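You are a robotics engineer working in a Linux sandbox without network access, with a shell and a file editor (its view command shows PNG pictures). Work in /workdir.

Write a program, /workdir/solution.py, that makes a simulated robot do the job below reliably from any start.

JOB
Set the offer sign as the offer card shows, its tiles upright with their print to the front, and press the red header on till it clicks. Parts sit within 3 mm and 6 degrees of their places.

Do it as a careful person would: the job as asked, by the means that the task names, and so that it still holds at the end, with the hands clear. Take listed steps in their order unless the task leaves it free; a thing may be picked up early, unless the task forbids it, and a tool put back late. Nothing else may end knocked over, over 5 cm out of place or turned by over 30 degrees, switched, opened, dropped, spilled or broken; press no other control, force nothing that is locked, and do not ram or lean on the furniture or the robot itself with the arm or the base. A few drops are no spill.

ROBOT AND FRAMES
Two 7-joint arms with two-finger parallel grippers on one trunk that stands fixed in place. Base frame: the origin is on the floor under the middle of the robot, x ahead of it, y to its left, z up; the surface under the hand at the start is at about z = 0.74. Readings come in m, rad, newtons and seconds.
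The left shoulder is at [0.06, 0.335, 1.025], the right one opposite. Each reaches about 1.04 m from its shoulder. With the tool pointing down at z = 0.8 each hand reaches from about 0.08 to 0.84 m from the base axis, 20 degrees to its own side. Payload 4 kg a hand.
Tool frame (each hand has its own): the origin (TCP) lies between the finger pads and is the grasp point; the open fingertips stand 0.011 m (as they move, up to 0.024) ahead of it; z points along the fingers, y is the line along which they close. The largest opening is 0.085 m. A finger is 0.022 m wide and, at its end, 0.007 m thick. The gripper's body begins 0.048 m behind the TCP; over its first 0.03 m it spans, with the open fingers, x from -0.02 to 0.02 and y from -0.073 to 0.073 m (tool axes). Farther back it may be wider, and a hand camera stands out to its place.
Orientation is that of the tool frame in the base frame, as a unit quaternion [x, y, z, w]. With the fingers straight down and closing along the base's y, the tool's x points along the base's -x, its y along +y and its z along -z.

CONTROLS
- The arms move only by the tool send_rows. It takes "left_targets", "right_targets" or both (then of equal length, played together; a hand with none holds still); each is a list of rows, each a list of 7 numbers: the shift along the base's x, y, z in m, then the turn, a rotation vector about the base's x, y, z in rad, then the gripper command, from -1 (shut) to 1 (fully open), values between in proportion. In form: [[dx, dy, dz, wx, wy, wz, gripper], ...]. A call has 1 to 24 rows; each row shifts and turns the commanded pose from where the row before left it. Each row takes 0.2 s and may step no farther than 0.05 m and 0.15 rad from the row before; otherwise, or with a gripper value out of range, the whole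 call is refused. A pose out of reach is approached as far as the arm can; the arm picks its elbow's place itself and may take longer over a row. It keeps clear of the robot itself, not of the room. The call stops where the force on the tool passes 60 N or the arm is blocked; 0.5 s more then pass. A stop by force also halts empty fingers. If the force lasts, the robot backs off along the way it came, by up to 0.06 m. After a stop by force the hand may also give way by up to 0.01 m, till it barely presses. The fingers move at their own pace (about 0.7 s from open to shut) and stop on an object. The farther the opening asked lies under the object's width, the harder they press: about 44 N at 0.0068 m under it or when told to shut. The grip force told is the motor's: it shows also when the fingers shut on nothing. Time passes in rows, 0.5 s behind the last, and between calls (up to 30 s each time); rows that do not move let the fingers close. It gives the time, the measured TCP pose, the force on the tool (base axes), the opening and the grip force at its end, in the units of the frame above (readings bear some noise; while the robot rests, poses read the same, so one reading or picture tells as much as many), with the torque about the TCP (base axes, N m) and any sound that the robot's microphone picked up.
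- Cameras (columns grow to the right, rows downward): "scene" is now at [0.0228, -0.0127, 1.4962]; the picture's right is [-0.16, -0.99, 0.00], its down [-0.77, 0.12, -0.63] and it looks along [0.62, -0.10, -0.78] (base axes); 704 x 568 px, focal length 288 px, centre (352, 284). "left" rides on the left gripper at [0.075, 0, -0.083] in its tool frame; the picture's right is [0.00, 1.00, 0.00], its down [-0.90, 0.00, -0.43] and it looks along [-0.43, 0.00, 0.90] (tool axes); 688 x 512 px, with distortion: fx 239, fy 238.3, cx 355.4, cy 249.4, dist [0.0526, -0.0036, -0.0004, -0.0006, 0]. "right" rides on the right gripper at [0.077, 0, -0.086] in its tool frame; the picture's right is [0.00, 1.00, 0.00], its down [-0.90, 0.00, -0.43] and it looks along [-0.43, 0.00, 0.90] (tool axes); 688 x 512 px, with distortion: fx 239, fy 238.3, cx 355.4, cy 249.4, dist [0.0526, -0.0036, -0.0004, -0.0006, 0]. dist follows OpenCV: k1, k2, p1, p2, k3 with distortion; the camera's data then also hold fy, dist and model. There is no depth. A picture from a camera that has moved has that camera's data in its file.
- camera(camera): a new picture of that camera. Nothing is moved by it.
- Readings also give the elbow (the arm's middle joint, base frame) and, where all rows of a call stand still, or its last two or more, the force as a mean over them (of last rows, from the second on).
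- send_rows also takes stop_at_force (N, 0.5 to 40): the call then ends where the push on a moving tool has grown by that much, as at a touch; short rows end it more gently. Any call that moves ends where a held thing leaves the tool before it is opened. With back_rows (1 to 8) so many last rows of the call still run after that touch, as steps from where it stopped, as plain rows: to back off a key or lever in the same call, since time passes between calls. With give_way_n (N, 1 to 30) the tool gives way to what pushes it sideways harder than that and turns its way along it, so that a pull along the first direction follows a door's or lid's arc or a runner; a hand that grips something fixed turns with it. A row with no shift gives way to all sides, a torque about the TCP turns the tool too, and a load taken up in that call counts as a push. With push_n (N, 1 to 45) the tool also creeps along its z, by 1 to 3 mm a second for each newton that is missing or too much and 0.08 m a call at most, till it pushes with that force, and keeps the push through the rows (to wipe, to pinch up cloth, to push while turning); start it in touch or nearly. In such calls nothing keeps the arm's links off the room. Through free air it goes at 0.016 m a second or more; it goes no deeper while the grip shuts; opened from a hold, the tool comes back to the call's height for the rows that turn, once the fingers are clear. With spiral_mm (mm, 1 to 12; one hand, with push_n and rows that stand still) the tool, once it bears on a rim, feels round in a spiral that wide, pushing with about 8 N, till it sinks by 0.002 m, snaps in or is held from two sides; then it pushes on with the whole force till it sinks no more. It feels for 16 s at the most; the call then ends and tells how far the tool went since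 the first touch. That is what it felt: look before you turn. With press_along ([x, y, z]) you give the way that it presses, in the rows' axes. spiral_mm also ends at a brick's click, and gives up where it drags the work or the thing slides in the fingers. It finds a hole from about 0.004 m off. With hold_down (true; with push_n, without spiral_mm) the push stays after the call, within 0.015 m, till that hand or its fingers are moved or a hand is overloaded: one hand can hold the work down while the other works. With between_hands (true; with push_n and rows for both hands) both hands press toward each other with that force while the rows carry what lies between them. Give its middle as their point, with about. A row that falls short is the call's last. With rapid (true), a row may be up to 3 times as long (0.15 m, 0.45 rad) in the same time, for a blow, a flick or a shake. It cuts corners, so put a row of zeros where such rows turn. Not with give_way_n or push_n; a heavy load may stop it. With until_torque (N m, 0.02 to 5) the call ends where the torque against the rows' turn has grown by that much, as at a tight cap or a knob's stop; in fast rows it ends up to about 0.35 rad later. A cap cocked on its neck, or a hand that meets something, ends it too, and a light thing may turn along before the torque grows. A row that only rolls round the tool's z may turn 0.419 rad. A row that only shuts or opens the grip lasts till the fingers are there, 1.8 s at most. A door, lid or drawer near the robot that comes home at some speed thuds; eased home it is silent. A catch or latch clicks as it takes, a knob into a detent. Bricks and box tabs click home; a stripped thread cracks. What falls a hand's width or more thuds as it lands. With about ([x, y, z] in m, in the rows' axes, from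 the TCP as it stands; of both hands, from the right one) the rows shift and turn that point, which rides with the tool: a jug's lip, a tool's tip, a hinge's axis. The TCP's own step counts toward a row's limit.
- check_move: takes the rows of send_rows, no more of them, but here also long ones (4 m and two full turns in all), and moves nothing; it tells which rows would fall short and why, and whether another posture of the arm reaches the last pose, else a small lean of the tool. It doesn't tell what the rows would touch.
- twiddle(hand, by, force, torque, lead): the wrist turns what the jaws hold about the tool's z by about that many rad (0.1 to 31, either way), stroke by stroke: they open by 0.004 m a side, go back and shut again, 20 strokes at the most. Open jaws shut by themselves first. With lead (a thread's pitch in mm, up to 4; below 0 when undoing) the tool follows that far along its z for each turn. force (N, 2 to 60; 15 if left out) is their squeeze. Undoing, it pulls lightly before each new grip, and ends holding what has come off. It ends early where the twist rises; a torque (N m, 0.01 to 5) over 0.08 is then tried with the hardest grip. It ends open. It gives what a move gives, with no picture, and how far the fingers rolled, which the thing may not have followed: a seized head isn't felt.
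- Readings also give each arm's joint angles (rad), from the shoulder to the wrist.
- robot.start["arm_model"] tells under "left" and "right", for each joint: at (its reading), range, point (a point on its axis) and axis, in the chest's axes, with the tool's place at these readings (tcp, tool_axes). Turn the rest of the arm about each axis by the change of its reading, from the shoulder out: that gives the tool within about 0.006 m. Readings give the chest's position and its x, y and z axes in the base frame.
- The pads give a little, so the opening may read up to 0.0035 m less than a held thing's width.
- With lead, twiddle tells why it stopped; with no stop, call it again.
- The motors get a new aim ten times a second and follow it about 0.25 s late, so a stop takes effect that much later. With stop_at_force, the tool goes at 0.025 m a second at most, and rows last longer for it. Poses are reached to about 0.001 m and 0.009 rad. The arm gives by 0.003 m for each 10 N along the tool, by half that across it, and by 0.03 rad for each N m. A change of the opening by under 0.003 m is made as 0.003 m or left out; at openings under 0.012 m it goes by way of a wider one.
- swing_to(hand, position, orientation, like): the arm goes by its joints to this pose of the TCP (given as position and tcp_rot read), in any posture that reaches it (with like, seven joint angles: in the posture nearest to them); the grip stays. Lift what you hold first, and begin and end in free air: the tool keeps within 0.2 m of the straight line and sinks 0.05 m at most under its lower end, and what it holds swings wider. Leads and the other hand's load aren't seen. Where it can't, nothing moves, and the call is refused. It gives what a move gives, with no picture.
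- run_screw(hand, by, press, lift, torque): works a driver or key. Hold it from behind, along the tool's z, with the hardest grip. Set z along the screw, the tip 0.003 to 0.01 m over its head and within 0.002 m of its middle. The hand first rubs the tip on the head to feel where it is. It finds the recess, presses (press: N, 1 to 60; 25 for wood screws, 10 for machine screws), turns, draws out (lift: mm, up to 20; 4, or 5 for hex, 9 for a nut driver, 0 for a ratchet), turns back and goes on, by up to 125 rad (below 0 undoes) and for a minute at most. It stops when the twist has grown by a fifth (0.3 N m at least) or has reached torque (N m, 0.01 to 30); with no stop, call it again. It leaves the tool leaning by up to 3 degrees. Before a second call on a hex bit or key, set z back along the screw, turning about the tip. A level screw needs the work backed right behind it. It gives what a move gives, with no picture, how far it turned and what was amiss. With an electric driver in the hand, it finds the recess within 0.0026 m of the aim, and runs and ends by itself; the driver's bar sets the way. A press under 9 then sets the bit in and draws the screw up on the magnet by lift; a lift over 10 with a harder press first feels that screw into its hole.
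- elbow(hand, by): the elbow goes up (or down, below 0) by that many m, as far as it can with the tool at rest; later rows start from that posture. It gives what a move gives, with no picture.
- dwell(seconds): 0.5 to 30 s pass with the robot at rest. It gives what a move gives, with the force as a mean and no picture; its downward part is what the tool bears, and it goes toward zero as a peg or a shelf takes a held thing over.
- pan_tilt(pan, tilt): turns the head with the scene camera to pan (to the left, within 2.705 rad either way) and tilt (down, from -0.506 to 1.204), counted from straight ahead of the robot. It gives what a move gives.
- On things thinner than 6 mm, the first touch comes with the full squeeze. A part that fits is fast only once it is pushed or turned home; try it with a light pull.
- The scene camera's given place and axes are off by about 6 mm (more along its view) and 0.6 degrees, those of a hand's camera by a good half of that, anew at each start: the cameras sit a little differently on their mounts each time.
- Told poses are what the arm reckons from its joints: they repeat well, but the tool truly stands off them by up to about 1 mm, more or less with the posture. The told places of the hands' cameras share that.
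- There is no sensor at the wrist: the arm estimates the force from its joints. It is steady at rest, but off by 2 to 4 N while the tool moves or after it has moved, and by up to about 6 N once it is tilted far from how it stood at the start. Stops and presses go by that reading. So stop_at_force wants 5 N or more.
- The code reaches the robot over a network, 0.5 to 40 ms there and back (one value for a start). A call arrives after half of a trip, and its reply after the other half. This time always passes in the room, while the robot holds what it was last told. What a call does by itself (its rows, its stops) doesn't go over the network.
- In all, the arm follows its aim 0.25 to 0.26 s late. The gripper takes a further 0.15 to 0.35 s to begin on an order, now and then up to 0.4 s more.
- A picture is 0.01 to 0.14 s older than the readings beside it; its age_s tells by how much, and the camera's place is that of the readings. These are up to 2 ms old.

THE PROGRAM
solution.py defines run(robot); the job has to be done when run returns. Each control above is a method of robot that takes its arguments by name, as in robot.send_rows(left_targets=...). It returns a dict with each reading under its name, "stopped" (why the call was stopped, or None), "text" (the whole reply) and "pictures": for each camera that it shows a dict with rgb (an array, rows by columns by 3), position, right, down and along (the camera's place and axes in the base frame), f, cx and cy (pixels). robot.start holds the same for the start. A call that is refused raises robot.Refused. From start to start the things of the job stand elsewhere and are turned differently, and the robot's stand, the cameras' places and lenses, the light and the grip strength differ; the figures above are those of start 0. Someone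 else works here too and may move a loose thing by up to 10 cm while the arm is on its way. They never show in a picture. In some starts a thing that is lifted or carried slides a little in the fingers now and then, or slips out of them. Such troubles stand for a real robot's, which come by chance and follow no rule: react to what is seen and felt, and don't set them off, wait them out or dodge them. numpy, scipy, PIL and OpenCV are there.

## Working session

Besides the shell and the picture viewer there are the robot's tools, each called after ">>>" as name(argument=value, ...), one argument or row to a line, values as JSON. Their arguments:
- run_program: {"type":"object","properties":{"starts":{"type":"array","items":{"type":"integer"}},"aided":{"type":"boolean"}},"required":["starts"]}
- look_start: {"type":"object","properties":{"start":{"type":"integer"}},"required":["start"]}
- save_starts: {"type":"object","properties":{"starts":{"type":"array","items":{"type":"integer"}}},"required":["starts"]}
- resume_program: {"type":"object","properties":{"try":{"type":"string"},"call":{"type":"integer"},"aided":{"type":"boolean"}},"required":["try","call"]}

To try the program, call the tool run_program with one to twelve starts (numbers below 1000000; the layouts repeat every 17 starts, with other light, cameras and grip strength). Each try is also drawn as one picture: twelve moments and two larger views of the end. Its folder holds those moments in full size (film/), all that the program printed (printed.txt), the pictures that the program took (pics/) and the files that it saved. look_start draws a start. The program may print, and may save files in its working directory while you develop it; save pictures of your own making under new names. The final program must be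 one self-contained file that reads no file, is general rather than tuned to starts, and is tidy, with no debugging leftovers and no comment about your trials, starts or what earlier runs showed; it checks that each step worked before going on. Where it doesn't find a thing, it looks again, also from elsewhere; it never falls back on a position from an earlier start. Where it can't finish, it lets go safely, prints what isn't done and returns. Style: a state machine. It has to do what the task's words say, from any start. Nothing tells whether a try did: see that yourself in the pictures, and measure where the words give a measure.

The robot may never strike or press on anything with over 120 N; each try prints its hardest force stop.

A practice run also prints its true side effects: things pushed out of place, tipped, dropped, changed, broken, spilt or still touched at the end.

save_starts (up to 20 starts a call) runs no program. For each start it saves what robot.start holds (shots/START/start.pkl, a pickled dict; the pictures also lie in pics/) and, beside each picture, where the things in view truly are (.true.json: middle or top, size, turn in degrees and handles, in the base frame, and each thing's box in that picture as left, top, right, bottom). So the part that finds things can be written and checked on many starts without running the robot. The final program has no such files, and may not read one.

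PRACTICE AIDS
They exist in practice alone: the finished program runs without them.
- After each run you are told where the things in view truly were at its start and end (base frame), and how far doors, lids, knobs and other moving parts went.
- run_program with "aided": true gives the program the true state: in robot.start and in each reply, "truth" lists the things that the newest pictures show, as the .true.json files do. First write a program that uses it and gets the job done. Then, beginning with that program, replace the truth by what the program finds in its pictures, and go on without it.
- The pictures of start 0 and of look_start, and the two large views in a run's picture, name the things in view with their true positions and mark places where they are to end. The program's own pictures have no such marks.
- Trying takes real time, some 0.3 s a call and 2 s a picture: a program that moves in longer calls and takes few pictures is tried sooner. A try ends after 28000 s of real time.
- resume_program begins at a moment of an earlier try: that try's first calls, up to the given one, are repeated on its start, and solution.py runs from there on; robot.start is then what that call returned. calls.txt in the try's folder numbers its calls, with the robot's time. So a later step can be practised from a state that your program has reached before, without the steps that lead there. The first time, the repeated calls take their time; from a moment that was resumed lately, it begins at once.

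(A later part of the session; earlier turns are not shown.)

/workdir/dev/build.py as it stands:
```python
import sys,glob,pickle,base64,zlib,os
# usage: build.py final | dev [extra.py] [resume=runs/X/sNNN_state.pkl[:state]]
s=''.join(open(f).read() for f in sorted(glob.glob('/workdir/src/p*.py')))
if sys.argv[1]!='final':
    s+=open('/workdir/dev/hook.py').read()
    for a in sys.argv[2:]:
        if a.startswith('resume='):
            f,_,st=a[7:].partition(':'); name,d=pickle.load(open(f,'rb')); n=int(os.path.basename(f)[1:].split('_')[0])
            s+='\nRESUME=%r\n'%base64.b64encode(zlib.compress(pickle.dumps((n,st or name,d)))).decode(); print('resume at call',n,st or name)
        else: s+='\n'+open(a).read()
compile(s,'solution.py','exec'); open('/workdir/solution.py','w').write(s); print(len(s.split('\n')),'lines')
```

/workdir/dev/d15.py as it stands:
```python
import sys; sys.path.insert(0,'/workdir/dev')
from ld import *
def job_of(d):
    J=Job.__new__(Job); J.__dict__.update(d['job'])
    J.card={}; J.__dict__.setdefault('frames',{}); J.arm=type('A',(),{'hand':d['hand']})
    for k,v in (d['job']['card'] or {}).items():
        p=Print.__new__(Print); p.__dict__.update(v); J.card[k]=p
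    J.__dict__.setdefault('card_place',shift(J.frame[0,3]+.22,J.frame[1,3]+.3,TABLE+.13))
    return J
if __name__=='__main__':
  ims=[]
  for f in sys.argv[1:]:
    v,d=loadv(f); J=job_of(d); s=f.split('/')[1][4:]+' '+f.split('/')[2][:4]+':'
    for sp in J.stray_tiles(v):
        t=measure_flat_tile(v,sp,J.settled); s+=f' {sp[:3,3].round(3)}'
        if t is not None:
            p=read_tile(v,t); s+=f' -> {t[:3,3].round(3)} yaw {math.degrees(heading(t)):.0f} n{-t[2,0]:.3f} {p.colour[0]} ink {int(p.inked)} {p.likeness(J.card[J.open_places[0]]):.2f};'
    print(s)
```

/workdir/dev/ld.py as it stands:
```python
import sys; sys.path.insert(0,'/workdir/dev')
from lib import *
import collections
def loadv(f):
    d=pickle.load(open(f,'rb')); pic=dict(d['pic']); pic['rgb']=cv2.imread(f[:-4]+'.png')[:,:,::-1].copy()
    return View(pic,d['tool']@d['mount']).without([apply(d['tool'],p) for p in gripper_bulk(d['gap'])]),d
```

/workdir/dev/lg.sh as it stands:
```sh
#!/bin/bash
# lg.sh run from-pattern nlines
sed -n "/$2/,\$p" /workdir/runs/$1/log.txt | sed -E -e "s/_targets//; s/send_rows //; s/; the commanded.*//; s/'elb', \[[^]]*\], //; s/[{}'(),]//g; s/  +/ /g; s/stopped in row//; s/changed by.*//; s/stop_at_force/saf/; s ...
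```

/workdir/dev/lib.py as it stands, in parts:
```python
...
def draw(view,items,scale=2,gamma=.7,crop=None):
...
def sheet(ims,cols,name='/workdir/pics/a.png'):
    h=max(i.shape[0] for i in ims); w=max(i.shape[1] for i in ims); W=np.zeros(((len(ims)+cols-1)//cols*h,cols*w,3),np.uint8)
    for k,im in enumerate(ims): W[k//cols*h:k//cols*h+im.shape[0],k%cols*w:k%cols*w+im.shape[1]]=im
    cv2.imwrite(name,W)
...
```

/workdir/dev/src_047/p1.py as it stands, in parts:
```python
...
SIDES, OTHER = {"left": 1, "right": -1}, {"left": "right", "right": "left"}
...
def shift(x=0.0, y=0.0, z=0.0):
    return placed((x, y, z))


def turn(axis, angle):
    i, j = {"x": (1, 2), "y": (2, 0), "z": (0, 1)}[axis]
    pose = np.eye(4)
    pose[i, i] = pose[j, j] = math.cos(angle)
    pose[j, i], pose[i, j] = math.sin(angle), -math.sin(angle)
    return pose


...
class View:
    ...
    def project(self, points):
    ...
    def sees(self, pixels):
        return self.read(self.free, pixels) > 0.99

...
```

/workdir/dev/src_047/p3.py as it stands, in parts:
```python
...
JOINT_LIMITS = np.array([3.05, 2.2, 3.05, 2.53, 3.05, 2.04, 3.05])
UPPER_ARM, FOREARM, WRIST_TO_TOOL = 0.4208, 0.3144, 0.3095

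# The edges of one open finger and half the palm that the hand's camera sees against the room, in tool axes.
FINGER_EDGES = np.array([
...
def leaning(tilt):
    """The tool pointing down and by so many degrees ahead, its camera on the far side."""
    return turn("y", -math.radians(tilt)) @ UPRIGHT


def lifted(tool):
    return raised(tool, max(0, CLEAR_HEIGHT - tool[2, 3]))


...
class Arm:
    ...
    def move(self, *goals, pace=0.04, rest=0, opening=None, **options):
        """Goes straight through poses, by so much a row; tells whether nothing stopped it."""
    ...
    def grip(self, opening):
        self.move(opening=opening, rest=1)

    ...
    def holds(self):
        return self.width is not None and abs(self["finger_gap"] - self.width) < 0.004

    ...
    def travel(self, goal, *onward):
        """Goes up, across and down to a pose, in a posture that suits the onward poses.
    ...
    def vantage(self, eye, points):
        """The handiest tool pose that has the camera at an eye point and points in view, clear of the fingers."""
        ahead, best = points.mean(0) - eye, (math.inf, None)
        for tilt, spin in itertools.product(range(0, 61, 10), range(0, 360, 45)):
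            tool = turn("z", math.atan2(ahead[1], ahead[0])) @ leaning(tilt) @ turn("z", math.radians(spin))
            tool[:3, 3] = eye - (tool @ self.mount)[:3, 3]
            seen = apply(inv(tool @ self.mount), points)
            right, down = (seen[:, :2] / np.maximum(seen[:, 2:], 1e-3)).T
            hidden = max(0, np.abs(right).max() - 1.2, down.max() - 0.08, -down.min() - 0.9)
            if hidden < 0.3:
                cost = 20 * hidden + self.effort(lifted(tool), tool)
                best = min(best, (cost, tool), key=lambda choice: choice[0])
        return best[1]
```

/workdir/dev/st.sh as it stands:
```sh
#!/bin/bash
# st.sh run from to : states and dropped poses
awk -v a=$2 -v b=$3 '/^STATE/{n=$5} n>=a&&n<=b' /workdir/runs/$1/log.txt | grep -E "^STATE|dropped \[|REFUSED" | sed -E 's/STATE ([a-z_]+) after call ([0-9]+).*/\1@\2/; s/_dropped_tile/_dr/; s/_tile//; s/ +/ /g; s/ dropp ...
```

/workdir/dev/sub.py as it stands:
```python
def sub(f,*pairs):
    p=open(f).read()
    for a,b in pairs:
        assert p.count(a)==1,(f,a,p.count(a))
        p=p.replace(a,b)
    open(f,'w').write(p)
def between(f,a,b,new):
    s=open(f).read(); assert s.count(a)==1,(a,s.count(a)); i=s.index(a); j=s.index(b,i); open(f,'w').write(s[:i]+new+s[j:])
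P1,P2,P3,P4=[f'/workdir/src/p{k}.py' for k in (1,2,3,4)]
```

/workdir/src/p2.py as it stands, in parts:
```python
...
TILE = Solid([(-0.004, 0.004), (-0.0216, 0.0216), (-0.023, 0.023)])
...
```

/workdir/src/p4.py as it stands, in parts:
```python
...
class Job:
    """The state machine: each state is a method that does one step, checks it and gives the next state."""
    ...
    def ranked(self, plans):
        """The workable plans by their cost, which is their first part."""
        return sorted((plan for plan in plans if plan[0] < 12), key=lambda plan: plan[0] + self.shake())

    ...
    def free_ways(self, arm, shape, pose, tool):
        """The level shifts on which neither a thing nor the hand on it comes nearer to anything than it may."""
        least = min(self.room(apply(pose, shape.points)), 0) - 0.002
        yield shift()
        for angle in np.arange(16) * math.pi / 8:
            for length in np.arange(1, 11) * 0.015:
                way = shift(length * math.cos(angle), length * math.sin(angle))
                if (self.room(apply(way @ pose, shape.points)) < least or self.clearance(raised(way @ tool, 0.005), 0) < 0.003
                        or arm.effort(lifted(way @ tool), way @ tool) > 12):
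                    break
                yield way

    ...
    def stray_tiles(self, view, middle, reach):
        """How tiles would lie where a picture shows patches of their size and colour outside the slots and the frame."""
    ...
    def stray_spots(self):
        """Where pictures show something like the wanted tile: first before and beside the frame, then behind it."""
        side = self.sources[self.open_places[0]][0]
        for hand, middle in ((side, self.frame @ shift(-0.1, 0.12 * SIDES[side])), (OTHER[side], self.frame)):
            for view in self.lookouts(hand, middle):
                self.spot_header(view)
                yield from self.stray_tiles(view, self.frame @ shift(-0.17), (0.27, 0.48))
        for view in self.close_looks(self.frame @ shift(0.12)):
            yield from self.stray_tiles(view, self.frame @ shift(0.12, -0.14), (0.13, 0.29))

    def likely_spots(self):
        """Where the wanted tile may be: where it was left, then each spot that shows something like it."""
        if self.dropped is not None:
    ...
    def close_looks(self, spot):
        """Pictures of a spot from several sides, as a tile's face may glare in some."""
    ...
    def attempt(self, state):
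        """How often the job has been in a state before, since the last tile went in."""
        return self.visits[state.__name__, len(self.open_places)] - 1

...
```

View /workdir/pics/a.png

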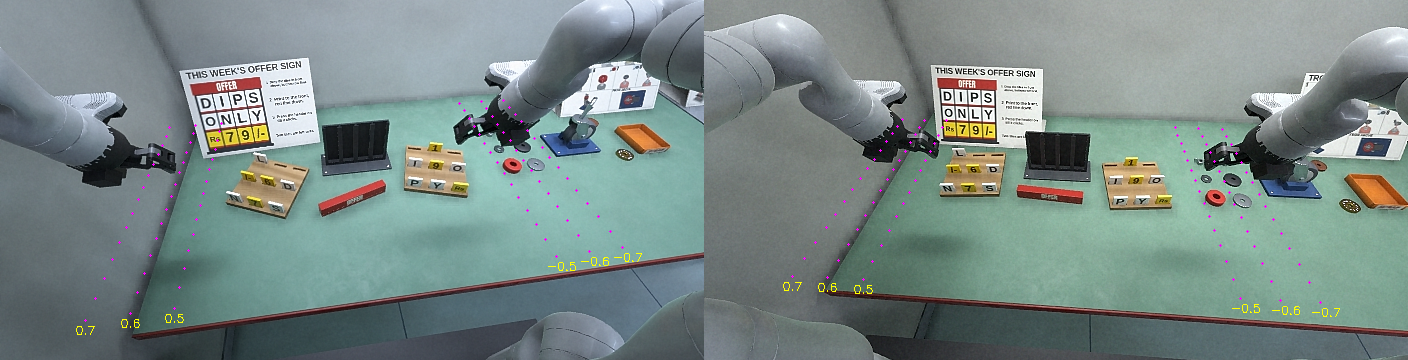

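```bash
cd /workdir && cat > dev/e62.py <<'E'
import sys; sys.path.insert(0,'/workdir/dev')
from sub import *
sub(P4,('''        """Where pictures show something like the wanted tile: first before and beside the frame, then behind it."""''',
'''        """Where pictures show something like the wanted tile: before and beside the frame, behind it, beyond the stand."""'''),
('''            yield from self.stray_tiles(view, self.frame @ shift(0.12, -0.14), (0.13, 0.29))
''','''            yield from self.stray_tiles(view, self.frame @ shift(0.12, -0.14), (0.13, 0.29))
        for view in self.close_looks(self.frame @ shift(-0.1, 0.43 * SIDES[side])):
            yield from self.stray_tiles(view, self.frame @ shift(-0.1, 0.52 * SIDES[side]), (0.32, 0.1))
'''),
('''if plan[0] < 12)''','''if plan[0] < UNWORKABLE)'''),
('''way @ tool) > 12):''','''way @ tool) > UNWORKABLE):'''))
sub(P3,('''        ahead, best = points.mean(0) - eye, (math.inf, None)''','''        ahead, best = points.mean(0) - eye, (UNWORKABLE, None)'''),
('''and points in view, clear of the fingers."""''','''and points in view, clear of the fingers; or None."""'''),
('''UPPER_ARM, FOREARM, WRIST_TO_TOOL = 0.4208, 0.3144, 0.3095
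''','''UPPER_ARM, FOREARM, WRIST_TO_TOOL = 0.4208, 0.3144, 0.3095
UNWORKABLE = 12  # the cost from which a posture or a plan is ruled out
'''))
E
python3 dev/e62.py && cat > dev/x12.py <<'E'
import random
_carry=Job.carry_tile
def carry_tile(self):
    n=12-len(self.open_places); seed=int(self.frame[0,3]*1e7)
    if self.attempt(self.carry_tile)>0 or n not in (0,1) or not self.arm.holds(): return _carry(self)
    arm=self.arm; rng=random.Random(seed+n); s=SIDES[arm.hand]
    x,y=self.frame[0,3]-rng.uniform(.12,.2),self.frame[1,3]+s*(rng.uniform(.47,.49) if s>0 else rng.uniform(.49,.55))
    goal=shift(x,y,.83)@leaning(10)
    arm.travel(goal); arm.move(opening=.07,rest=3); arm.move(lifted(arm.aim)); arm.grip(0)
    self.robot.notes.append(f'DROP{n}')
    return self.recover
carry_tile.__name__='carry_tile'; Job.carry_tile=carry_tile
def DIVERT(job,nxt):
    if len(job.open_places)==10: raise SystemExit
    return nxt
E
python3 dev/build.py dev dev/x12.py
```

```text
1838 lines
```

>>> run_program(
  starts=[307,308,309],
)

```text
start 307: the program ran to its end; ended at 765 s after 411 calls; force stops 0; side effects: none; picture: runs/050_start307/film.png
truly, at the start (base frame, m): letter n tile middle [0.5, 0.3, 0.769], turned -114.0 degrees; figure seven tile middle [0.472, 0.236, 0.769], turned -114.0 degrees; letter s tile middle [0.443, 0.172, 0.769], turned -114.0 degrees; stroke tile middle [0.578, 0.265, 0.769], turned -114.0 degrees; letter d tile middle [0.521, 0.138, 0.769], turned -114.0 degrees; letter l tile middle [0.655, 0.231, 0.769], turned -114.0 degrees; letter p tile middle [0.568, -0.312, 0.769], turned -65.0 degrees; letter y tile middle [0.598, -0.376, 0.769], turned -65.0 degrees; rupee tile middle [0.627, -0.439, 0.769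], turned -65.0 degrees; letter i tile middle [0.645, -0.276, 0.769], turned -65.0 degrees; figure nine tile middle [0.675, -0.34, 0.769], turned -65.0 degrees; letter o tile middle [0.704, -0.403, 0.769], turned -65.0 degrees; red sign header middle [0.525, -0.063, 0.759], turned -105.0 degrees
truly, at the end (base frame, m): letter n tile middle [0.5, 0.3, 0.769], turned -114.0 degrees; figure seven tile middle [0.67, -0.034, 0.785], turned -90.0 degrees; letter s tile middle [0.465, 0.168, 0.76], turned -107.0 degrees; stroke tile middle [0.578, 0.265, 0.769], turned -114.0 degrees; letter d tile middle [0.521, 0.138, 0.769], turned -114.0 degrees; letter l tile middle [0.655, 0.231, 0.769], turned -114.0 degrees; letter p tile middle [0.568, -0.312, 0.769], turned -65.0 degrees; letter y tile middle [0.598, -0.376, 0.769], turned -65.0 degrees; rupee tile middle [0.671, 0.017, 0.785], turned -90.0 degrees; letter i tile middle [0.645, -0.276, 0.769], turned -65.0 degrees; figure nine tile middle [0.675, -0.34, 0.769], turned -65.0 degrees; letter o tile middle [0.704, -0.403, 0.769], turned -65.0 degrees; red sign header middle [0.525, -0.063, 0.759], turned -105.0 degrees; figure six tile middle [0.549, 0.201, 0.769], turned -114.0 degrees; tile stand middle [0.549, 0.201, 0.748], turned -114.0 degrees; tile stand middle [0.675, -0.34, 0.748], turned -65.0 degrees
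t 765.2 calls 410 elb 0.3802 cpu 26 DROP0; #43 REC; pick; DROP1; #237 REC; pick; #280 shift_tile: thud; #280 REC; shift; again recover/11; pick; #322 turn_tile: the held thi; #322 turn_tile: thud, thud; #322 REC; turn; again recover/11; pick; shift; pick; #395 refused

start 308: the program ran to its end; ended at 589 s after 314 calls; force stops 0; side effects: none; picture: runs/050_start308/film.png
truly, at the start (base frame, m): letter n tile middle [0.552, 0.241, 0.769], turned -72.0 degrees; figure seven tile middle [0.574, 0.174, 0.769], turned -72.0 degrees; letter s tile middle [0.596, 0.108, 0.769], turned -72.0 degrees; stroke tile middle [0.633, 0.267, 0.769], turned -72.0 degrees; letter d tile middle [0.677, 0.134, 0.769], turned -72.0 degrees; letter l tile middle [0.714, 0.293, 0.769], turned -72.0 degrees; letter p tile middle [0.478, -0.258, 0.769], turned -85.0 degrees; letter y tile middle [0.485, -0.328, 0.769], turned -85.0 degrees; rupee tile middle [0.491, -0.398, 0.769], turned -85.0 degrees; letter i tile middle [0.563, -0.25, 0.769], turned -85.0 degrees; figure nine tile middle [0.569, -0.32, 0.769], turned -85.0 degrees; letter o tile middle [0.576, -0.39, 0.769], turned -85.0 degrees; red sign header middle [0.608, -0.062, 0.759], turned -103.0 degrees; figure six tile middle [0.655, 0.201, 0.769], turned -72.0 degrees; tile stand middle [0.569, -0.32, 0.748], turned -85.0 degrees; tile stand middle [0.655, 0.201, 0.748], turned -72.0 degrees
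truly, at the end (base frame, m): letter n tile middle [0.552, 0.241, 0.769], turned -72.0 degrees; figure seven tile middle [0.721, -0.034, 0.785], turned -90.0 degrees; letter s tile middle [0.596, 0.108, 0.769], turned -72.0 degrees; stroke tile middle [0.633, 0.267, 0.769], turned -72.0 degrees; letter d tile middle [0.677, 0.134, 0.769], turned -72.0 degrees; letter l tile middle [0.714, 0.293, 0.769], turned -72.0 degrees; letter p tile middle [0.478, -0.258, 0.769], turned -85.0 degrees; letter y tile middle [0.485, -0.328, 0.769], turned -85.0 degrees; rupee tile middle [0.72, 0.018, 0.785], turned -89.0 degrees; letter i tile middle [0.563, -0.25, 0.769], turned -85.0 degrees; figure nine tile middle [0.569, -0.32, 0.769], turned -85.0 degrees; letter o tile middle [0.576, -0.39, 0.769], turned -85.0 degrees; red sign header middle [0.608, -0.062, 0.759], turned -103.0 degrees; figure six tile middle [0.655, 0.201, 0.769], turned -72.0 degrees; tile stand middle [0.655, 0.201, 0.748], turned -72.0 degrees; tile stand middle [0.569, -0.32, 0.748], turned -85.0 degrees
t 589.1 calls 312 elb 0.3491 cpu 18 DROP0; #44 REC; pick; #187 refused; #195 insert_tile: the force on; #199 insert_tile: the force on; DROP1; #224 REC; pick; shift; pick; #299 refused

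start 309: the program ran to its end; ended at 1968 s after 1111 calls; force stops 0; side effects: none; picture: runs/050_start309/film.png
truly, at the start (base frame, m): letter n tile middle [0.449, 0.27, 0.769], turned -77.0 degrees; figure seven tile middle [0.465, 0.201, 0.769], turned -77.0 degrees; letter s tile middle [0.481, 0.133, 0.769], turned -77.0 degrees; stroke tile middle [0.532, 0.289, 0.769], turned -77.0 degrees; letter d tile middle [0.563, 0.153, 0.769], turned -77.0 degrees; letter l tile middle [0.614, 0.308, 0.769], turned -77.0 degrees; letter p tile middle [0.536, -0.26, 0.769], turned -106.0 degrees; letter y tile middle [0.517, -0.327, 0.769], turned -106.0 degrees; rupee tile middle [0.498, -0.394, 0.769], turned -106.0 degrees; letter i tile middle [0.617, -0.283, 0.769], turned -106.0 degrees; figure nine tile middle [0.598, -0.35, 0.769], turned -106.0 degrees; letter o tile middle [0.579, -0.418, 0.769], turned -106.0 degrees; red sign header middle [0.557, -0.093, 0.759], turned -78.0 degrees; figure six tile middle [0.547, 0.221, 0.769], turned -77.0 degrees
truly, at the end (base frame, m): letter n tile middle [0.449, 0.27, 0.769], turned -77.0 degrees; figure seven tile middle [0.67, -0.034, 0.785], turned -90.0 degrees; letter s tile middle [0.481, 0.133, 0.769], turned -77.0 degrees; stroke tile middle [0.532, 0.289, 0.769], turned -77.0 degrees; letter d tile middle [0.563, 0.153, 0.769], turned -77.0 degrees; letter l tile middle [0.614, 0.308, 0.769], turned -76.0 degrees; letter p tile middle [0.536, -0.26, 0.769], turned -106.0 degrees; letter y tile middle [0.517, -0.327, 0.769], turned -106.0 degrees; rupee tile middle [0.67, 0.017, 0.785], turned -90.0 degrees; letter i tile middle [0.617, -0.283, 0.769], turned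 -106.0 degrees; figure nine tile middle [0.598, -0.35, 0.769], turned -106.0 degrees; letter o tile middle [0.579, -0.418, 0.769], turned -106.0 degrees; red sign header middle [0.557, -0.093, 0.759], turned -78.0 degrees; figure six tile middle [0.547, 0.221, 0.769], turned -77.0 degrees; tile stand middle [0.547, 0.221, 0.748], turned -77.0 degrees; tile stand middle [0.598, -0.35, 0.748], turned -106.0 degrees
t 1968.3 calls 1108 elb 0.3551 cpu 76 DROP0; #43 REC; pick; #197 refused; DROP1; #226 REC; pick; drag; pick; shift; pick; pick; shift; pick; #559 refused; #560 carry_tile: the held thi; #560 carry_tile: thud; #560 REC; again recover/11; find_; find_; pick; shift; pick; #1095 refused
```

```bash
cd /workdir; bash dev/st.sh 050_start307 236 410 | cut -c1-300; bash dev/st.sh 050_start309 555 1110 | cut -c1-300; bash dev/lg.sh 050_start307 "STATE shift_tile" 9; bash dev/lg.sh 050_start307 "STATE turn_tile" 20; python3 - <<'E'
import sys; sys.path.insert(0,'/workdir/dev')
from d15 import *
fs=sorted(glob.glob('runs/050_start307/v*.pkl'),key=lambda f:int(os.path.basename(f)[1:].split('_')[0]))
ims=[]; p=np.array([[.45,.17,.765]])
for f in fs:
    n=int(os.path.basename(f)[1:].split('_')[0])
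    if n<238: continue
    v,d=loadv(f)
    if not v.sees(v.project(p))[0]: continue
    im=draw(v,[(TILE,shift(.443,.172,.769)@turn('z',math.radians(-24)))],1,1,(200,150)).copy(); cv2.putText(im,os.path.basename(f)[:12],(3,14),0,.5,(0,255,255),1); ims.append(im)
sheet(ims[:24],6)
E
```

```text
recover@237 check@240 pick@242 find_dr@250  
 [0.5632 0.4158 0.744 ] [0. 0. 1.] True True pick_dr@269 shift@277 recover@280 check@283 pick@285 find_dr@293  
 [0.5488 0.3456 0.744 ] [ 0. 0. -1.] False False pick_dr@312 turn@320 recover@322 check@325 pick@327 find_dr@335  
 [0.3497 0.0909 0.744 ] [ 0. -0. 1.] True True pick_dr@353 shift@361 find_dr@368  
 [ 0.4175 -0.0584 0.744 ] [ 0. -0. 1.] True True pick_dr@385 carry@393  #395  REF insert@398 check@406 
carry@557  #559  REF recover@560 check@563 pick@565 find_dr@574 find_stand@806 pick@810 find_dr@817 find_stand@1008 pick@1012 find_dr@1019  
 [0.6083 0.2932 0.7806] [-0.91 -0.39 0.16] False False pick_dr@1050 shift@1058 find_dr@1065  
 [ 0.4213 -0.06 0.744 ] [ 0. -0. 1.] True True pick_dr@1083 carry@1093  #1095  REF insert@1098 check@1104 
STATE shift_tile after call 277 t 485.5 open 11
 #279 left: 6 t 487.6 l [0.5682 0.3964 0.9904] F [0.5 0.5 -0.1] gap 0.0461 [0.3 1.4 -1.9] 
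 #280 swing_to t 488.8 l [0.573 0.3519 0.988] F [-1.4 -4.8 0.5] gap 0.0192 [0.3 1.3 -1.8] stopped  the held thing left the tool
STATE recover after call 280 t 488.8 open 11
 #281 left: 3 t 489.9 l [0.5599 0.3562 1.0509] F [1.2 -0.1 -0.8] gap 0.0 [0.3 1.5 -1.8] 
 #282 swing_to t 496.6 l [0.4496 0.2815 1.0798] F [-1.7 0.8 -0.9] gap 0.0 [-0.2 0.9 0.1] 
 #283 left: 2 t 497.6 l [0.4496 0.2815 1.0799] F [-1.7 0.7 -0.9] gap 0.0 [-0.2 0.9 0.1] 
STATE check_tile after call 283 t 497.6 open 11
 #284 left: 10 t 500.8 l [0.4888 -0.0202 0.9892] F [-1.3 1.2 -0.9] gap 0.0 [-0.3 0.7 -0.5] 
STATE turn_tile after call 320 t 567.4 open 11
 #321 left: 7 t 569.5 l [0.5487 0.3455 1.051] F [0.1 -0.6 -1.0] gap 0.044 [-0.1 1.4 -1.3] 
 #322 swing_to t 572.9 l [0.4517 0.1642 1.0005] F [-1.3 -1.5 -0.7] gap 0.0132 [-0.6 1.1 -0.6] stopped  the held thing left the tool
STATE recover after call 322 t 572.9 open 11
 #323 left: 3 t 574.0 l [0.4514 0.1646 1.0504] F [-1.7 0.2 -1.6] gap 0.0 [-0.5 1.2 -0.7] 
 #324 swing_to t 580.3 l [0.45 0.281 1.0794] F [-0.5 0.0 -2.0] gap 0.0 [-0.2 0.9 0.1] 
 #325 left: 2 t 581.2 l [0.4501 0.2809 1.0795] F [-0.6 0.1 -2.1] gap 0.0 [-0.2 0.9 0.1] 
STATE check_tile after call 325 t 581.2 open 11
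 #326 left: 10 t 584.6 l [0.4896 -0.02 0.9887] F [-0.5 1.3 0.3] gap 0.0 [-0.3 0.7 -0.6] 
 #327 look v327_check_tile_l
 fit FRAME dark 0.98 [ 1.6 -1.1 -0.2 2. -0.8 -1.1] at [ 0.6707 -0.0596 0.7398]
 fit FRAME dark 0.98 [ 1.6 -1.1 -0.2 1.9 -0.8 -1.2] at [ 0.6707 -0.0596 0.7398]
 fit FRAME dark 0.98 [ 1.6 -1.1 -0.2 2. -0.8 -1.1] at [ 0.6707 -0.0596 0.7398]
STATE pick_tile after call 327 t 584.6 open 11
 #328 left: 3 t 586.0 l [0.4892 -0.0195 1.0505] F [-0.8 1.4 -1.7] gap 0.0 [-0.2 0.8 -0.6] 
 #329 swing_to t 591.3 l [0.456 0.2453 1.0497] F [-2.3 0.7 0.1] gap 0.0 [-0.7 0.9 -2.1] 
 #330 left: 5 t 593.9 l [0.4565 0.2458 0.9031] F [-1.5 0.2 -1.1] gap 0.0 [-0.0 0.1 -2.8] 
 #331 look v331_pick_tile_l
 #332 left: 5 t 596.4 l [0.4553 0.2454 1.0502] F [-1.8 0.2 -2.0] gap 0.062 [-0.6 0.8 -2.2] 
 #333 swing_to t 605.3 l [0.4683 0.2384 1.05] F [0.7 0.4 -1.6] gap 0.062 [-0.4 0.9 0.6] 
```

View /workdir/pics/a.png

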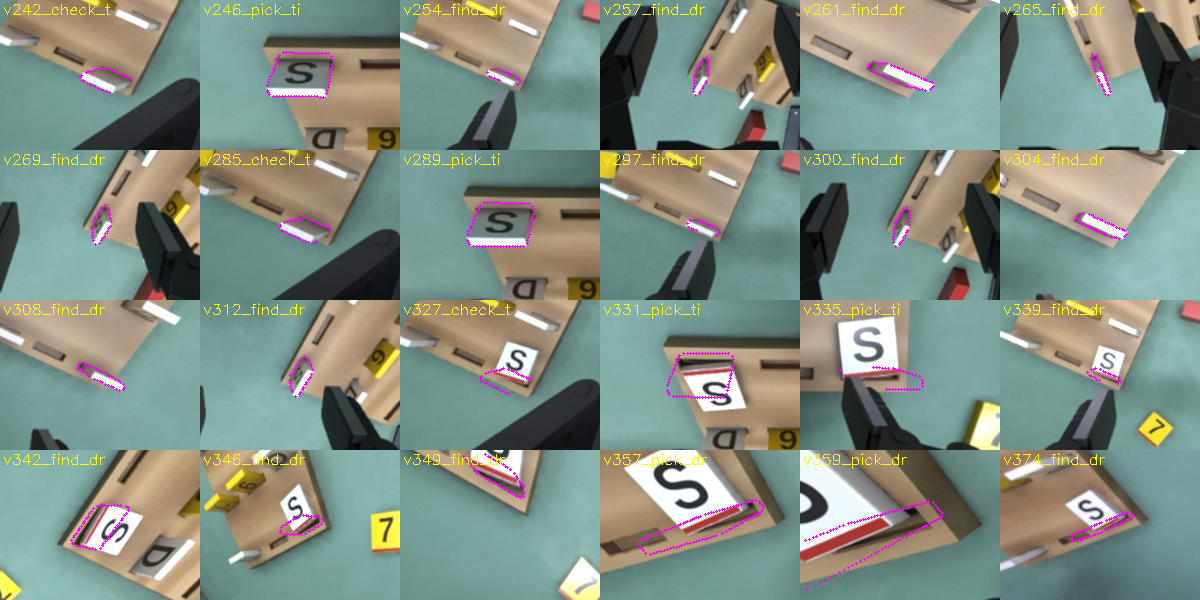

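```bash
cd /workdir && python3 dev/build.py final && cp solution.py dev/solution_051.py && rm -rf dev/src_051 && cp -r src dev/src_051 && awk 'length>130{print FILENAME": "FNR}' solution.py; grep -n -i -E "open\(|pickle|truth|debug|TODO|imwrite|colour_share|DEV" solution.py; diff dev/solution_047.py solution.py | grep -c '^[<>]'
```

```text
1739 lines
32
```

>>> run_program(
  starts=[401,402,403,404,405,406],
)

```text
start 401: the program ran to its end; ended at 598 s after 332 calls; force stops 0; side effects: none; picture: runs/051_start401/film.png
truly, at the start (base frame, m): letter n tile middle [0.45, 0.223, 0.769], turned -59.0 degrees; figure seven tile middle [0.486, 0.163, 0.769], turned -59.0 degrees; letter s tile middle [0.523, 0.103, 0.769], turned -59.0 degrees; stroke tile middle [0.522, 0.267, 0.769], turned -59.0 degrees; letter d tile middle [0.595, 0.148, 0.769], turned -59.0 degrees; letter l tile middle [0.595, 0.311, 0.769], turned -59.0 degrees; letter p tile middle [0.499, -0.22, 0.769], turned -108.0 degrees; letter y tile middle [0.476, -0.286, 0.769], turned -108.0 degrees; rupee tile middle [0.454, -0.353, 0.769], turned -108.0 degrees; letter i tile middle [0.579, -0.247, 0.769], turned -108.0 degrees; figure nine tile middle [0.557, -0.313, 0.769], turned -108.0 degrees; letter o tile middle [0.535, -0.38, 0.769], turned -108.0 degrees; red sign header middle [0.496, -0.067, 0.753], turned -51.0 degrees; figure six tile middle [0.559, 0.207, 0.769], turned -59.0 degrees; tile stand middle [0.559, 0.207, 0.748], turned -59.0 degrees
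truly, at the end (base frame, m): letter n tile middle [0.67, -0.034, 0.831], turned -90.0 degrees; figure seven tile middle [0.671, -0.034, 0.785], turned -90.0 degrees; letter s tile middle [0.67, -0.137, 0.877], turned -90.0 degrees; stroke tile middle [0.67, -0.137, 0.785], turned -90.0 degrees; letter d tile middle [0.67, 0.017, 0.877], turned -90.0 degrees; letter l tile middle [0.67, -0.086, 0.831], turned -90.0 degrees; letter p tile middle [0.67, -0.085, 0.877], turned -90.0 degrees; letter y tile middle [0.67, -0.137, 0.831], turned -90.0 degrees; rupee tile middle [0.67, 0.017, 0.785], turned -90.0 degrees; letter i tile middle [0.671, -0.034, 0.877], turned -90.0 degrees; figure nine tile middle [0.67, -0.085, 0.785], turned -90.0 degrees; letter o tile middle [0.67, 0.017, 0.831], turned -90.0 degrees; red sign header middle [0.67, -0.06, 0.925], turned -90.0 degrees; figure six tile middle [0.559, 0.207, 0.769], turned -59.0 degrees; tile stand middle [0.559, 0.208, 0.748], turned -59.0 degrees; tile stand middle [0.557, -0.313, 0.748], turned -108.0 degrees
The sign is set and the header is on.

start 402: the program ran to its end; ended at 550 s after 310 calls; force stops 0; side effects: none; picture: runs/051_start402/film.png
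truly, at the start (base frame, m): letter n tile middle [0.432, 0.23, 0.769], turned -63.0 degrees; figure seven tile middle [0.463, 0.168, 0.769], turned -63.0 degrees; letter s tile middle [0.495, 0.105, 0.769], turned -63.0 degrees; stroke tile middle [0.508, 0.268, 0.769], turned -63.0 degrees; letter d tile middle [0.571, 0.143, 0.769], turned -63.0 degrees; letter l tile middle [0.584, 0.307, 0.769], turned -63.0 degrees; letter p tile middle [0.561, -0.275, 0.769], turned -96.0 degrees; letter y tile middle [0.554, -0.345, 0.769], turned -96.0 degrees; rupee tile middle [0.547, -0.415, 0.769], turned -96.0 degrees; letter i tile middle [0.645, -0.284, 0.769], turned -96.0 degrees; figure nine tile middle [0.638, -0.353, 0.769], turned -96.0 degrees; letter o tile middle [0.632, -0.423, 0.769], turned -96.0 degrees; red sign header middle [0.555, -0.092, 0.759], turned -78.0 degrees; tile stand middle [0.638, -0.353, 0.748], turned -96.0 degrees
truly, at the end (base frame, m): letter n tile middle [0.67, -0.034, 0.831], turned -90.0 degrees; figure seven tile middle [0.67, -0.034, 0.785], turned -90.0 degrees; letter s tile middle [0.67, -0.137, 0.877], turned -90.0 degrees; stroke tile middle [0.67, -0.137, 0.785], turned -90.0 degrees; letter d tile middle [0.67, 0.017, 0.877], turned -90.0 degrees; letter l tile middle [0.67, -0.085, 0.831], turned -90.0 degrees; letter p tile middle [0.67, -0.086, 0.877], turned -90.0 degrees; letter y tile middle [0.671, -0.136, 0.831], turned -90.0 degrees; rupee tile middle [0.67, 0.017, 0.785], turned -90.0 degrees; letter i tile middle [0.67, -0.034, 0.877], turned -91.0 degrees; figure nine tile middle [0.67, -0.085, 0.785], turned -90.0 degrees; letter o tile middle [0.67, 0.017, 0.831], turned -91.0 degrees; red sign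 header middle [0.67, -0.06, 0.925], turned -90.0 degrees; figure six tile middle [0.539, 0.206, 0.769], turned -63.0 degrees; tile stand middle [0.539, 0.206, 0.748], turned -63.0 degrees; tile stand middle [0.638, -0.353, 0.748], turned -96.0 degrees
The sign is set and the header is on.

start 403: the program ran to its end; ended at 776 s after 437 calls; force stops 0; side effects: none; picture: runs/051_start403/film.png
truly, at the start (base frame, m): letter n tile middle [0.59, 0.4, 0.769], turned -86.0 degrees; figure seven tile middle [0.595, 0.331, 0.769], turned -86.0 degrees; letter s tile middle [0.601, 0.261, 0.769], turned -86.0 degrees; stroke tile middle [0.675, 0.407, 0.769], turned -86.0 degrees; letter d tile middle [0.686, 0.267, 0.769], turned -86.0 degrees; letter l tile middle [0.76, 0.413, 0.769], turned -86.0 degrees; letter p tile middle [0.574, -0.169, 0.769], turned -85.0 degrees; letter y tile middle [0.58, -0.238, 0.769], turned -85.0 degrees; rupee tile middle [0.586, -0.308, 0.769], turned -85.0 degrees; letter i tile middle [0.658, -0.161, 0.769], turned -85.0 degrees; figure nine tile middle [0.665, -0.231, 0.769], turned -85.0 degrees; letter o tile middle [0.671, -0.301, 0.769], turned -85.0 degrees; red sign header middle [0.595, 0.058, 0.759], turned -94.0 degrees; tile stand middle [0.665, -0.231, 0.748], turned -85.0 degrees; figure one tile middle [0.749, -0.223, 0.769], turned -85.0 degrees
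truly, at the end (base frame, m): letter n tile middle [0.72, 0.066, 0.831], turned -90.0 degrees; figure seven tile middle [0.72, 0.066, 0.785], turned -90.0 degrees; letter s tile middle [0.72, -0.036, 0.877], turned -90.0 degrees; stroke tile middle [0.72, -0.036, 0.785], turned -90.0 degrees; letter d tile middle [0.72, 0.118, 0.877], turned -90.0 degrees; letter l tile middle [0.72, 0.015, 0.831], turned -90.0 degrees; letter p tile middle [0.72, 0.015, 0.877], turned -90.0 degrees; letter y tile middle [0.72, -0.037, 0.831], turned -89.0 degrees; rupee tile middle [0.72, 0.117, 0.785], turned -90.0 degrees; letter i tile middle [0.72, 0.066, 0.877], turned -90.0 degrees; figure nine tile middle [0.72, 0.015, 0.785], turned -89.0 degrees; letter o tile middle [0.72, 0.117, 0.831], turned -90.0 degrees; red sign header middle [0.72, 0.04, 0.925], turned -90.0 degrees; figure six tile middle [0.68, 0.337, 0.769], turned -86.0 degrees; tile stand middle [0.665, -0.231, 0.748], turned -85.0 degrees; tile stand middle [0.68, 0.337, 0.748], turned -86.0 degrees
The sign is set and the header is on.

start 404: the program ran to its end; ended at 605 s after 332 calls; force stops 0; side effects: none; picture: runs/051_start404/film.png
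truly, at the start (base frame, m): letter n tile middle [0.427, 0.291, 0.769], turned -77.0 degrees; figure seven tile middle [0.443, 0.223, 0.769], turned -77.0 degrees; letter s tile middle [0.459, 0.155, 0.769], turned -77.0 degrees; stroke tile middle [0.51, 0.311, 0.769], turned -77.0 degrees; letter d tile middle [0.542, 0.175, 0.769], turned -77.0 degrees; letter l tile middle [0.592, 0.33, 0.769], turned -77.0 degrees; letter p tile middle [0.548, -0.186, 0.769], turned -107.0 degrees; letter y tile middle [0.528, -0.253, 0.769], turned -107.0 degrees; rupee tile middle [0.508, -0.32, 0.769], turned -107.0 degrees; letter i tile middle [0.629, -0.211, 0.769], turned -107.0 degrees; figure nine tile middle [0.609, -0.278, 0.769], turned -107.0 degrees; letter o tile middle [0.589, -0.345, 0.769], turned -107.0 degrees; red sign header middle [0.508, -0.032, 0.753], turned -136.0 degrees; figure six tile middle [0.526, 0.243, 0.769], turned -77.0 degrees; tile stand middle [0.526, 0.243, 0.748], turned -77.0 degrees; tile stand middle [0.609, -0.278, 0.748], turned -107.0 degrees
truly, at the end (base frame, m): letter n tile middle [0.67, 0.016, 0.831], turned -90.0 degrees; figure seven tile middle [0.67, 0.016, 0.785], turned -90.0 degrees; letter s tile middle [0.67, -0.086, 0.877], turned -90.0 degrees; stroke tile middle [0.67, -0.087, 0.785], turned -90.0 degrees; letter d tile middle [0.67, 0.067, 0.877], turned -90.0 degrees; letter l tile middle [0.67, -0.035, 0.831], turned -90.0 degrees; letter p tile middle [0.671, -0.036, 0.877], turned -90.0 degrees; letter y tile middle [0.67, -0.087, 0.831], turned -89.0 degrees; rupee tile middle [0.67, 0.067, 0.785], turned -90.0 degrees; letter i tile middle [0.67, 0.016, 0.877], turned -90.0 degrees; figure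 nine tile middle [0.67, -0.035, 0.785], turned -90.0 degrees; letter o tile middle [0.669, 0.067, 0.831], turned -90.0 degrees; red sign header middle [0.67, -0.01, 0.925], turned 90.0 degrees; figure six tile middle [0.526, 0.243, 0.769], turned -77.0 degrees; tile stand middle [0.526, 0.243, 0.748], turned -77.0 degrees; tile stand middle [0.609, -0.278, 0.748], turned -107.0 degrees
The sign is set and the header is on.

start 405: the program ran to its end; ended at 540 s after 307 calls; force stops 0; side effects: none; picture: runs/051_start405/film.png
truly, at the start (base frame, m): letter n tile middle [0.507, 0.287, 0.769], turned -95.0 degrees; figure seven tile middle [0.5, 0.218, 0.769], turned -95.0 degrees; letter s tile middle [0.493, 0.148, 0.769], turned -95.0 degrees; stroke tile middle [0.591, 0.279, 0.769], turned -95.0 degrees; letter d tile middle [0.578, 0.14, 0.769], turned -95.0 degrees; letter l tile middle [0.676, 0.271, 0.769], turned -95.0 degrees; letter p tile middle [0.509, -0.247, 0.769], turned -86.0 degrees; letter y tile middle [0.513, -0.317, 0.769], turned -86.0 degrees; rupee tile middle [0.518, -0.387, 0.769], turned -86.0 degrees; letter i tile middle [0.594, -0.242, 0.769], turned -86.0 degrees; figure nine tile middle [0.598, -0.311, 0.769], turned -86.0 degrees; letter o tile middle [0.603, -0.381, 0.769], turned -86.0 degrees; red sign header middle [0.501, -0.036, 0.759], turned -89.0 degrees; figure six tile middle [0.585, 0.21, 0.769], turned -95.0 degrees; tile stand middle [0.585, 0.21, 0.748], turned -95.0 degrees; tile stand middle [0.598, -0.311, 0.748], turned -86.0 degrees
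truly, at the end (base frame, m): letter n tile middle [0.67, -0.035, 0.831], turned -90.0 degrees; figure seven tile middle [0.67, -0.034, 0.785], turned -90.0 degrees; letter s tile middle [0.67, -0.136, 0.877], turned -90.0 degrees; stroke tile middle [0.669, -0.136, 0.785], turned -90.0 degrees; letter d tile middle [0.67, 0.017, 0.877], turned -90.0 degrees; letter l tile middle [0.67, -0.085, 0.831], turned -90.0 degrees; letter p tile middle [0.67, -0.086, 0.877], turned -90.0 degrees; letter y tile middle [0.67, -0.136, 0.831], turned -90.0 degrees; rupee tile middle [0.67, 0.017, 0.785], turned -90.0 degrees; letter i tile middle [0.67, -0.035, 0.877], turned -90.0 degrees; figure nine tile middle [0.67, -0.085, 0.785], turned -89.0 degrees; letter o tile middle [0.67, 0.017, 0.831], turned -90.0 degrees; red sign header middle [0.67, -0.06, 0.925], turned 90.0 degrees; figure six tile middle [0.585, 0.21, 0.769], turned -95.0 degrees; tile stand middle [0.585, 0.21, 0.748], turned -95.0 degrees; tile stand middle [0.598, -0.311, 0.748], turned -86.0 degrees
The sign is set and the header is on.

start 406: the program ran to its end; ended at 586 s after 323 calls; force stops 0; side effects: none; picture: runs/051_start406/film.png
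truly, at the start (base frame, m): letter n tile middle [0.63, 0.312, 0.769], turned -94.0 degrees; figure seven tile middle [0.625, 0.242, 0.769], turned -94.0 degrees; letter s tile middle [0.62, 0.172, 0.769], turned -94.0 degrees; stroke tile middle [0.715, 0.306, 0.769], turned -94.0 degrees; letter d tile middle [0.705, 0.166, 0.769], turned -94.0 degrees; letter l tile middle [0.799, 0.3, 0.769], turned -94.0 degrees; letter p tile middle [0.672, -0.222, 0.769], turned -104.0 degrees; letter y tile middle [0.656, -0.29, 0.769], turned -104.0 degrees; rupee tile middle [0.639, -0.358, 0.769], turned -104.0 degrees; letter i tile middle [0.755, -0.242, 0.769], turned -104.0 degrees; figure nine tile middle [0.738, -0.31, 0.769], turned -104.0 degrees; letter o tile middle [0.722, -0.378, 0.769], turned -104.0 degrees; red sign header middle [0.542, 0.014, 0.759], turned -99.0 degrees
truly, at the end (base frame, m): letter n tile middle [0.72, 0.015, 0.831], turned -90.0 degrees; figure seven tile middle [0.719, 0.016, 0.785], turned -90.0 degrees; letter s tile middle [0.72, -0.087, 0.877], turned -90.0 degrees; stroke tile middle [0.72, -0.087, 0.785], turned -90.0 degrees; letter d tile middle [0.72, 0.067, 0.877], turned -90.0 degrees; letter l tile middle [0.72, -0.035, 0.831], turned -90.0 degrees; letter p tile middle [0.72, -0.036, 0.877], turned -90.0 degrees; letter y tile middle [0.72, -0.086, 0.831], turned -90.0 degrees; rupee tile middle [0.721, 0.068, 0.785], turned -90.0 degrees; letter i tile middle [0.72, 0.015, 0.877], turned -90.0 degrees; figure nine tile middle [0.72, -0.036, 0.785], turned -90.0 degrees; letter o tile middle [0.72, 0.067, 0.831], turned -90.0 degrees; red sign header middle [0.72, -0.01, 0.925], turned -90.0 degrees; figure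 six tile middle [0.71, 0.236, 0.769], turned -94.0 degrees; red bumper middle [0.62, -0.54, 0.751], turned -90.0 degrees; tile stand middle [0.71, 0.236, 0.748], turned -94.0 degrees
The sign is set and the header is on.
```

```bash
cd /workdir && cmp solution.py dev/solution_051.py && wc solution.py && ls runs | tail -3 && ls runs/051
```

```text
 1738 10517 88873 solution.py
051_start405
051_start406
tmpls: cannot access 'runs/051': No such file or directory
```

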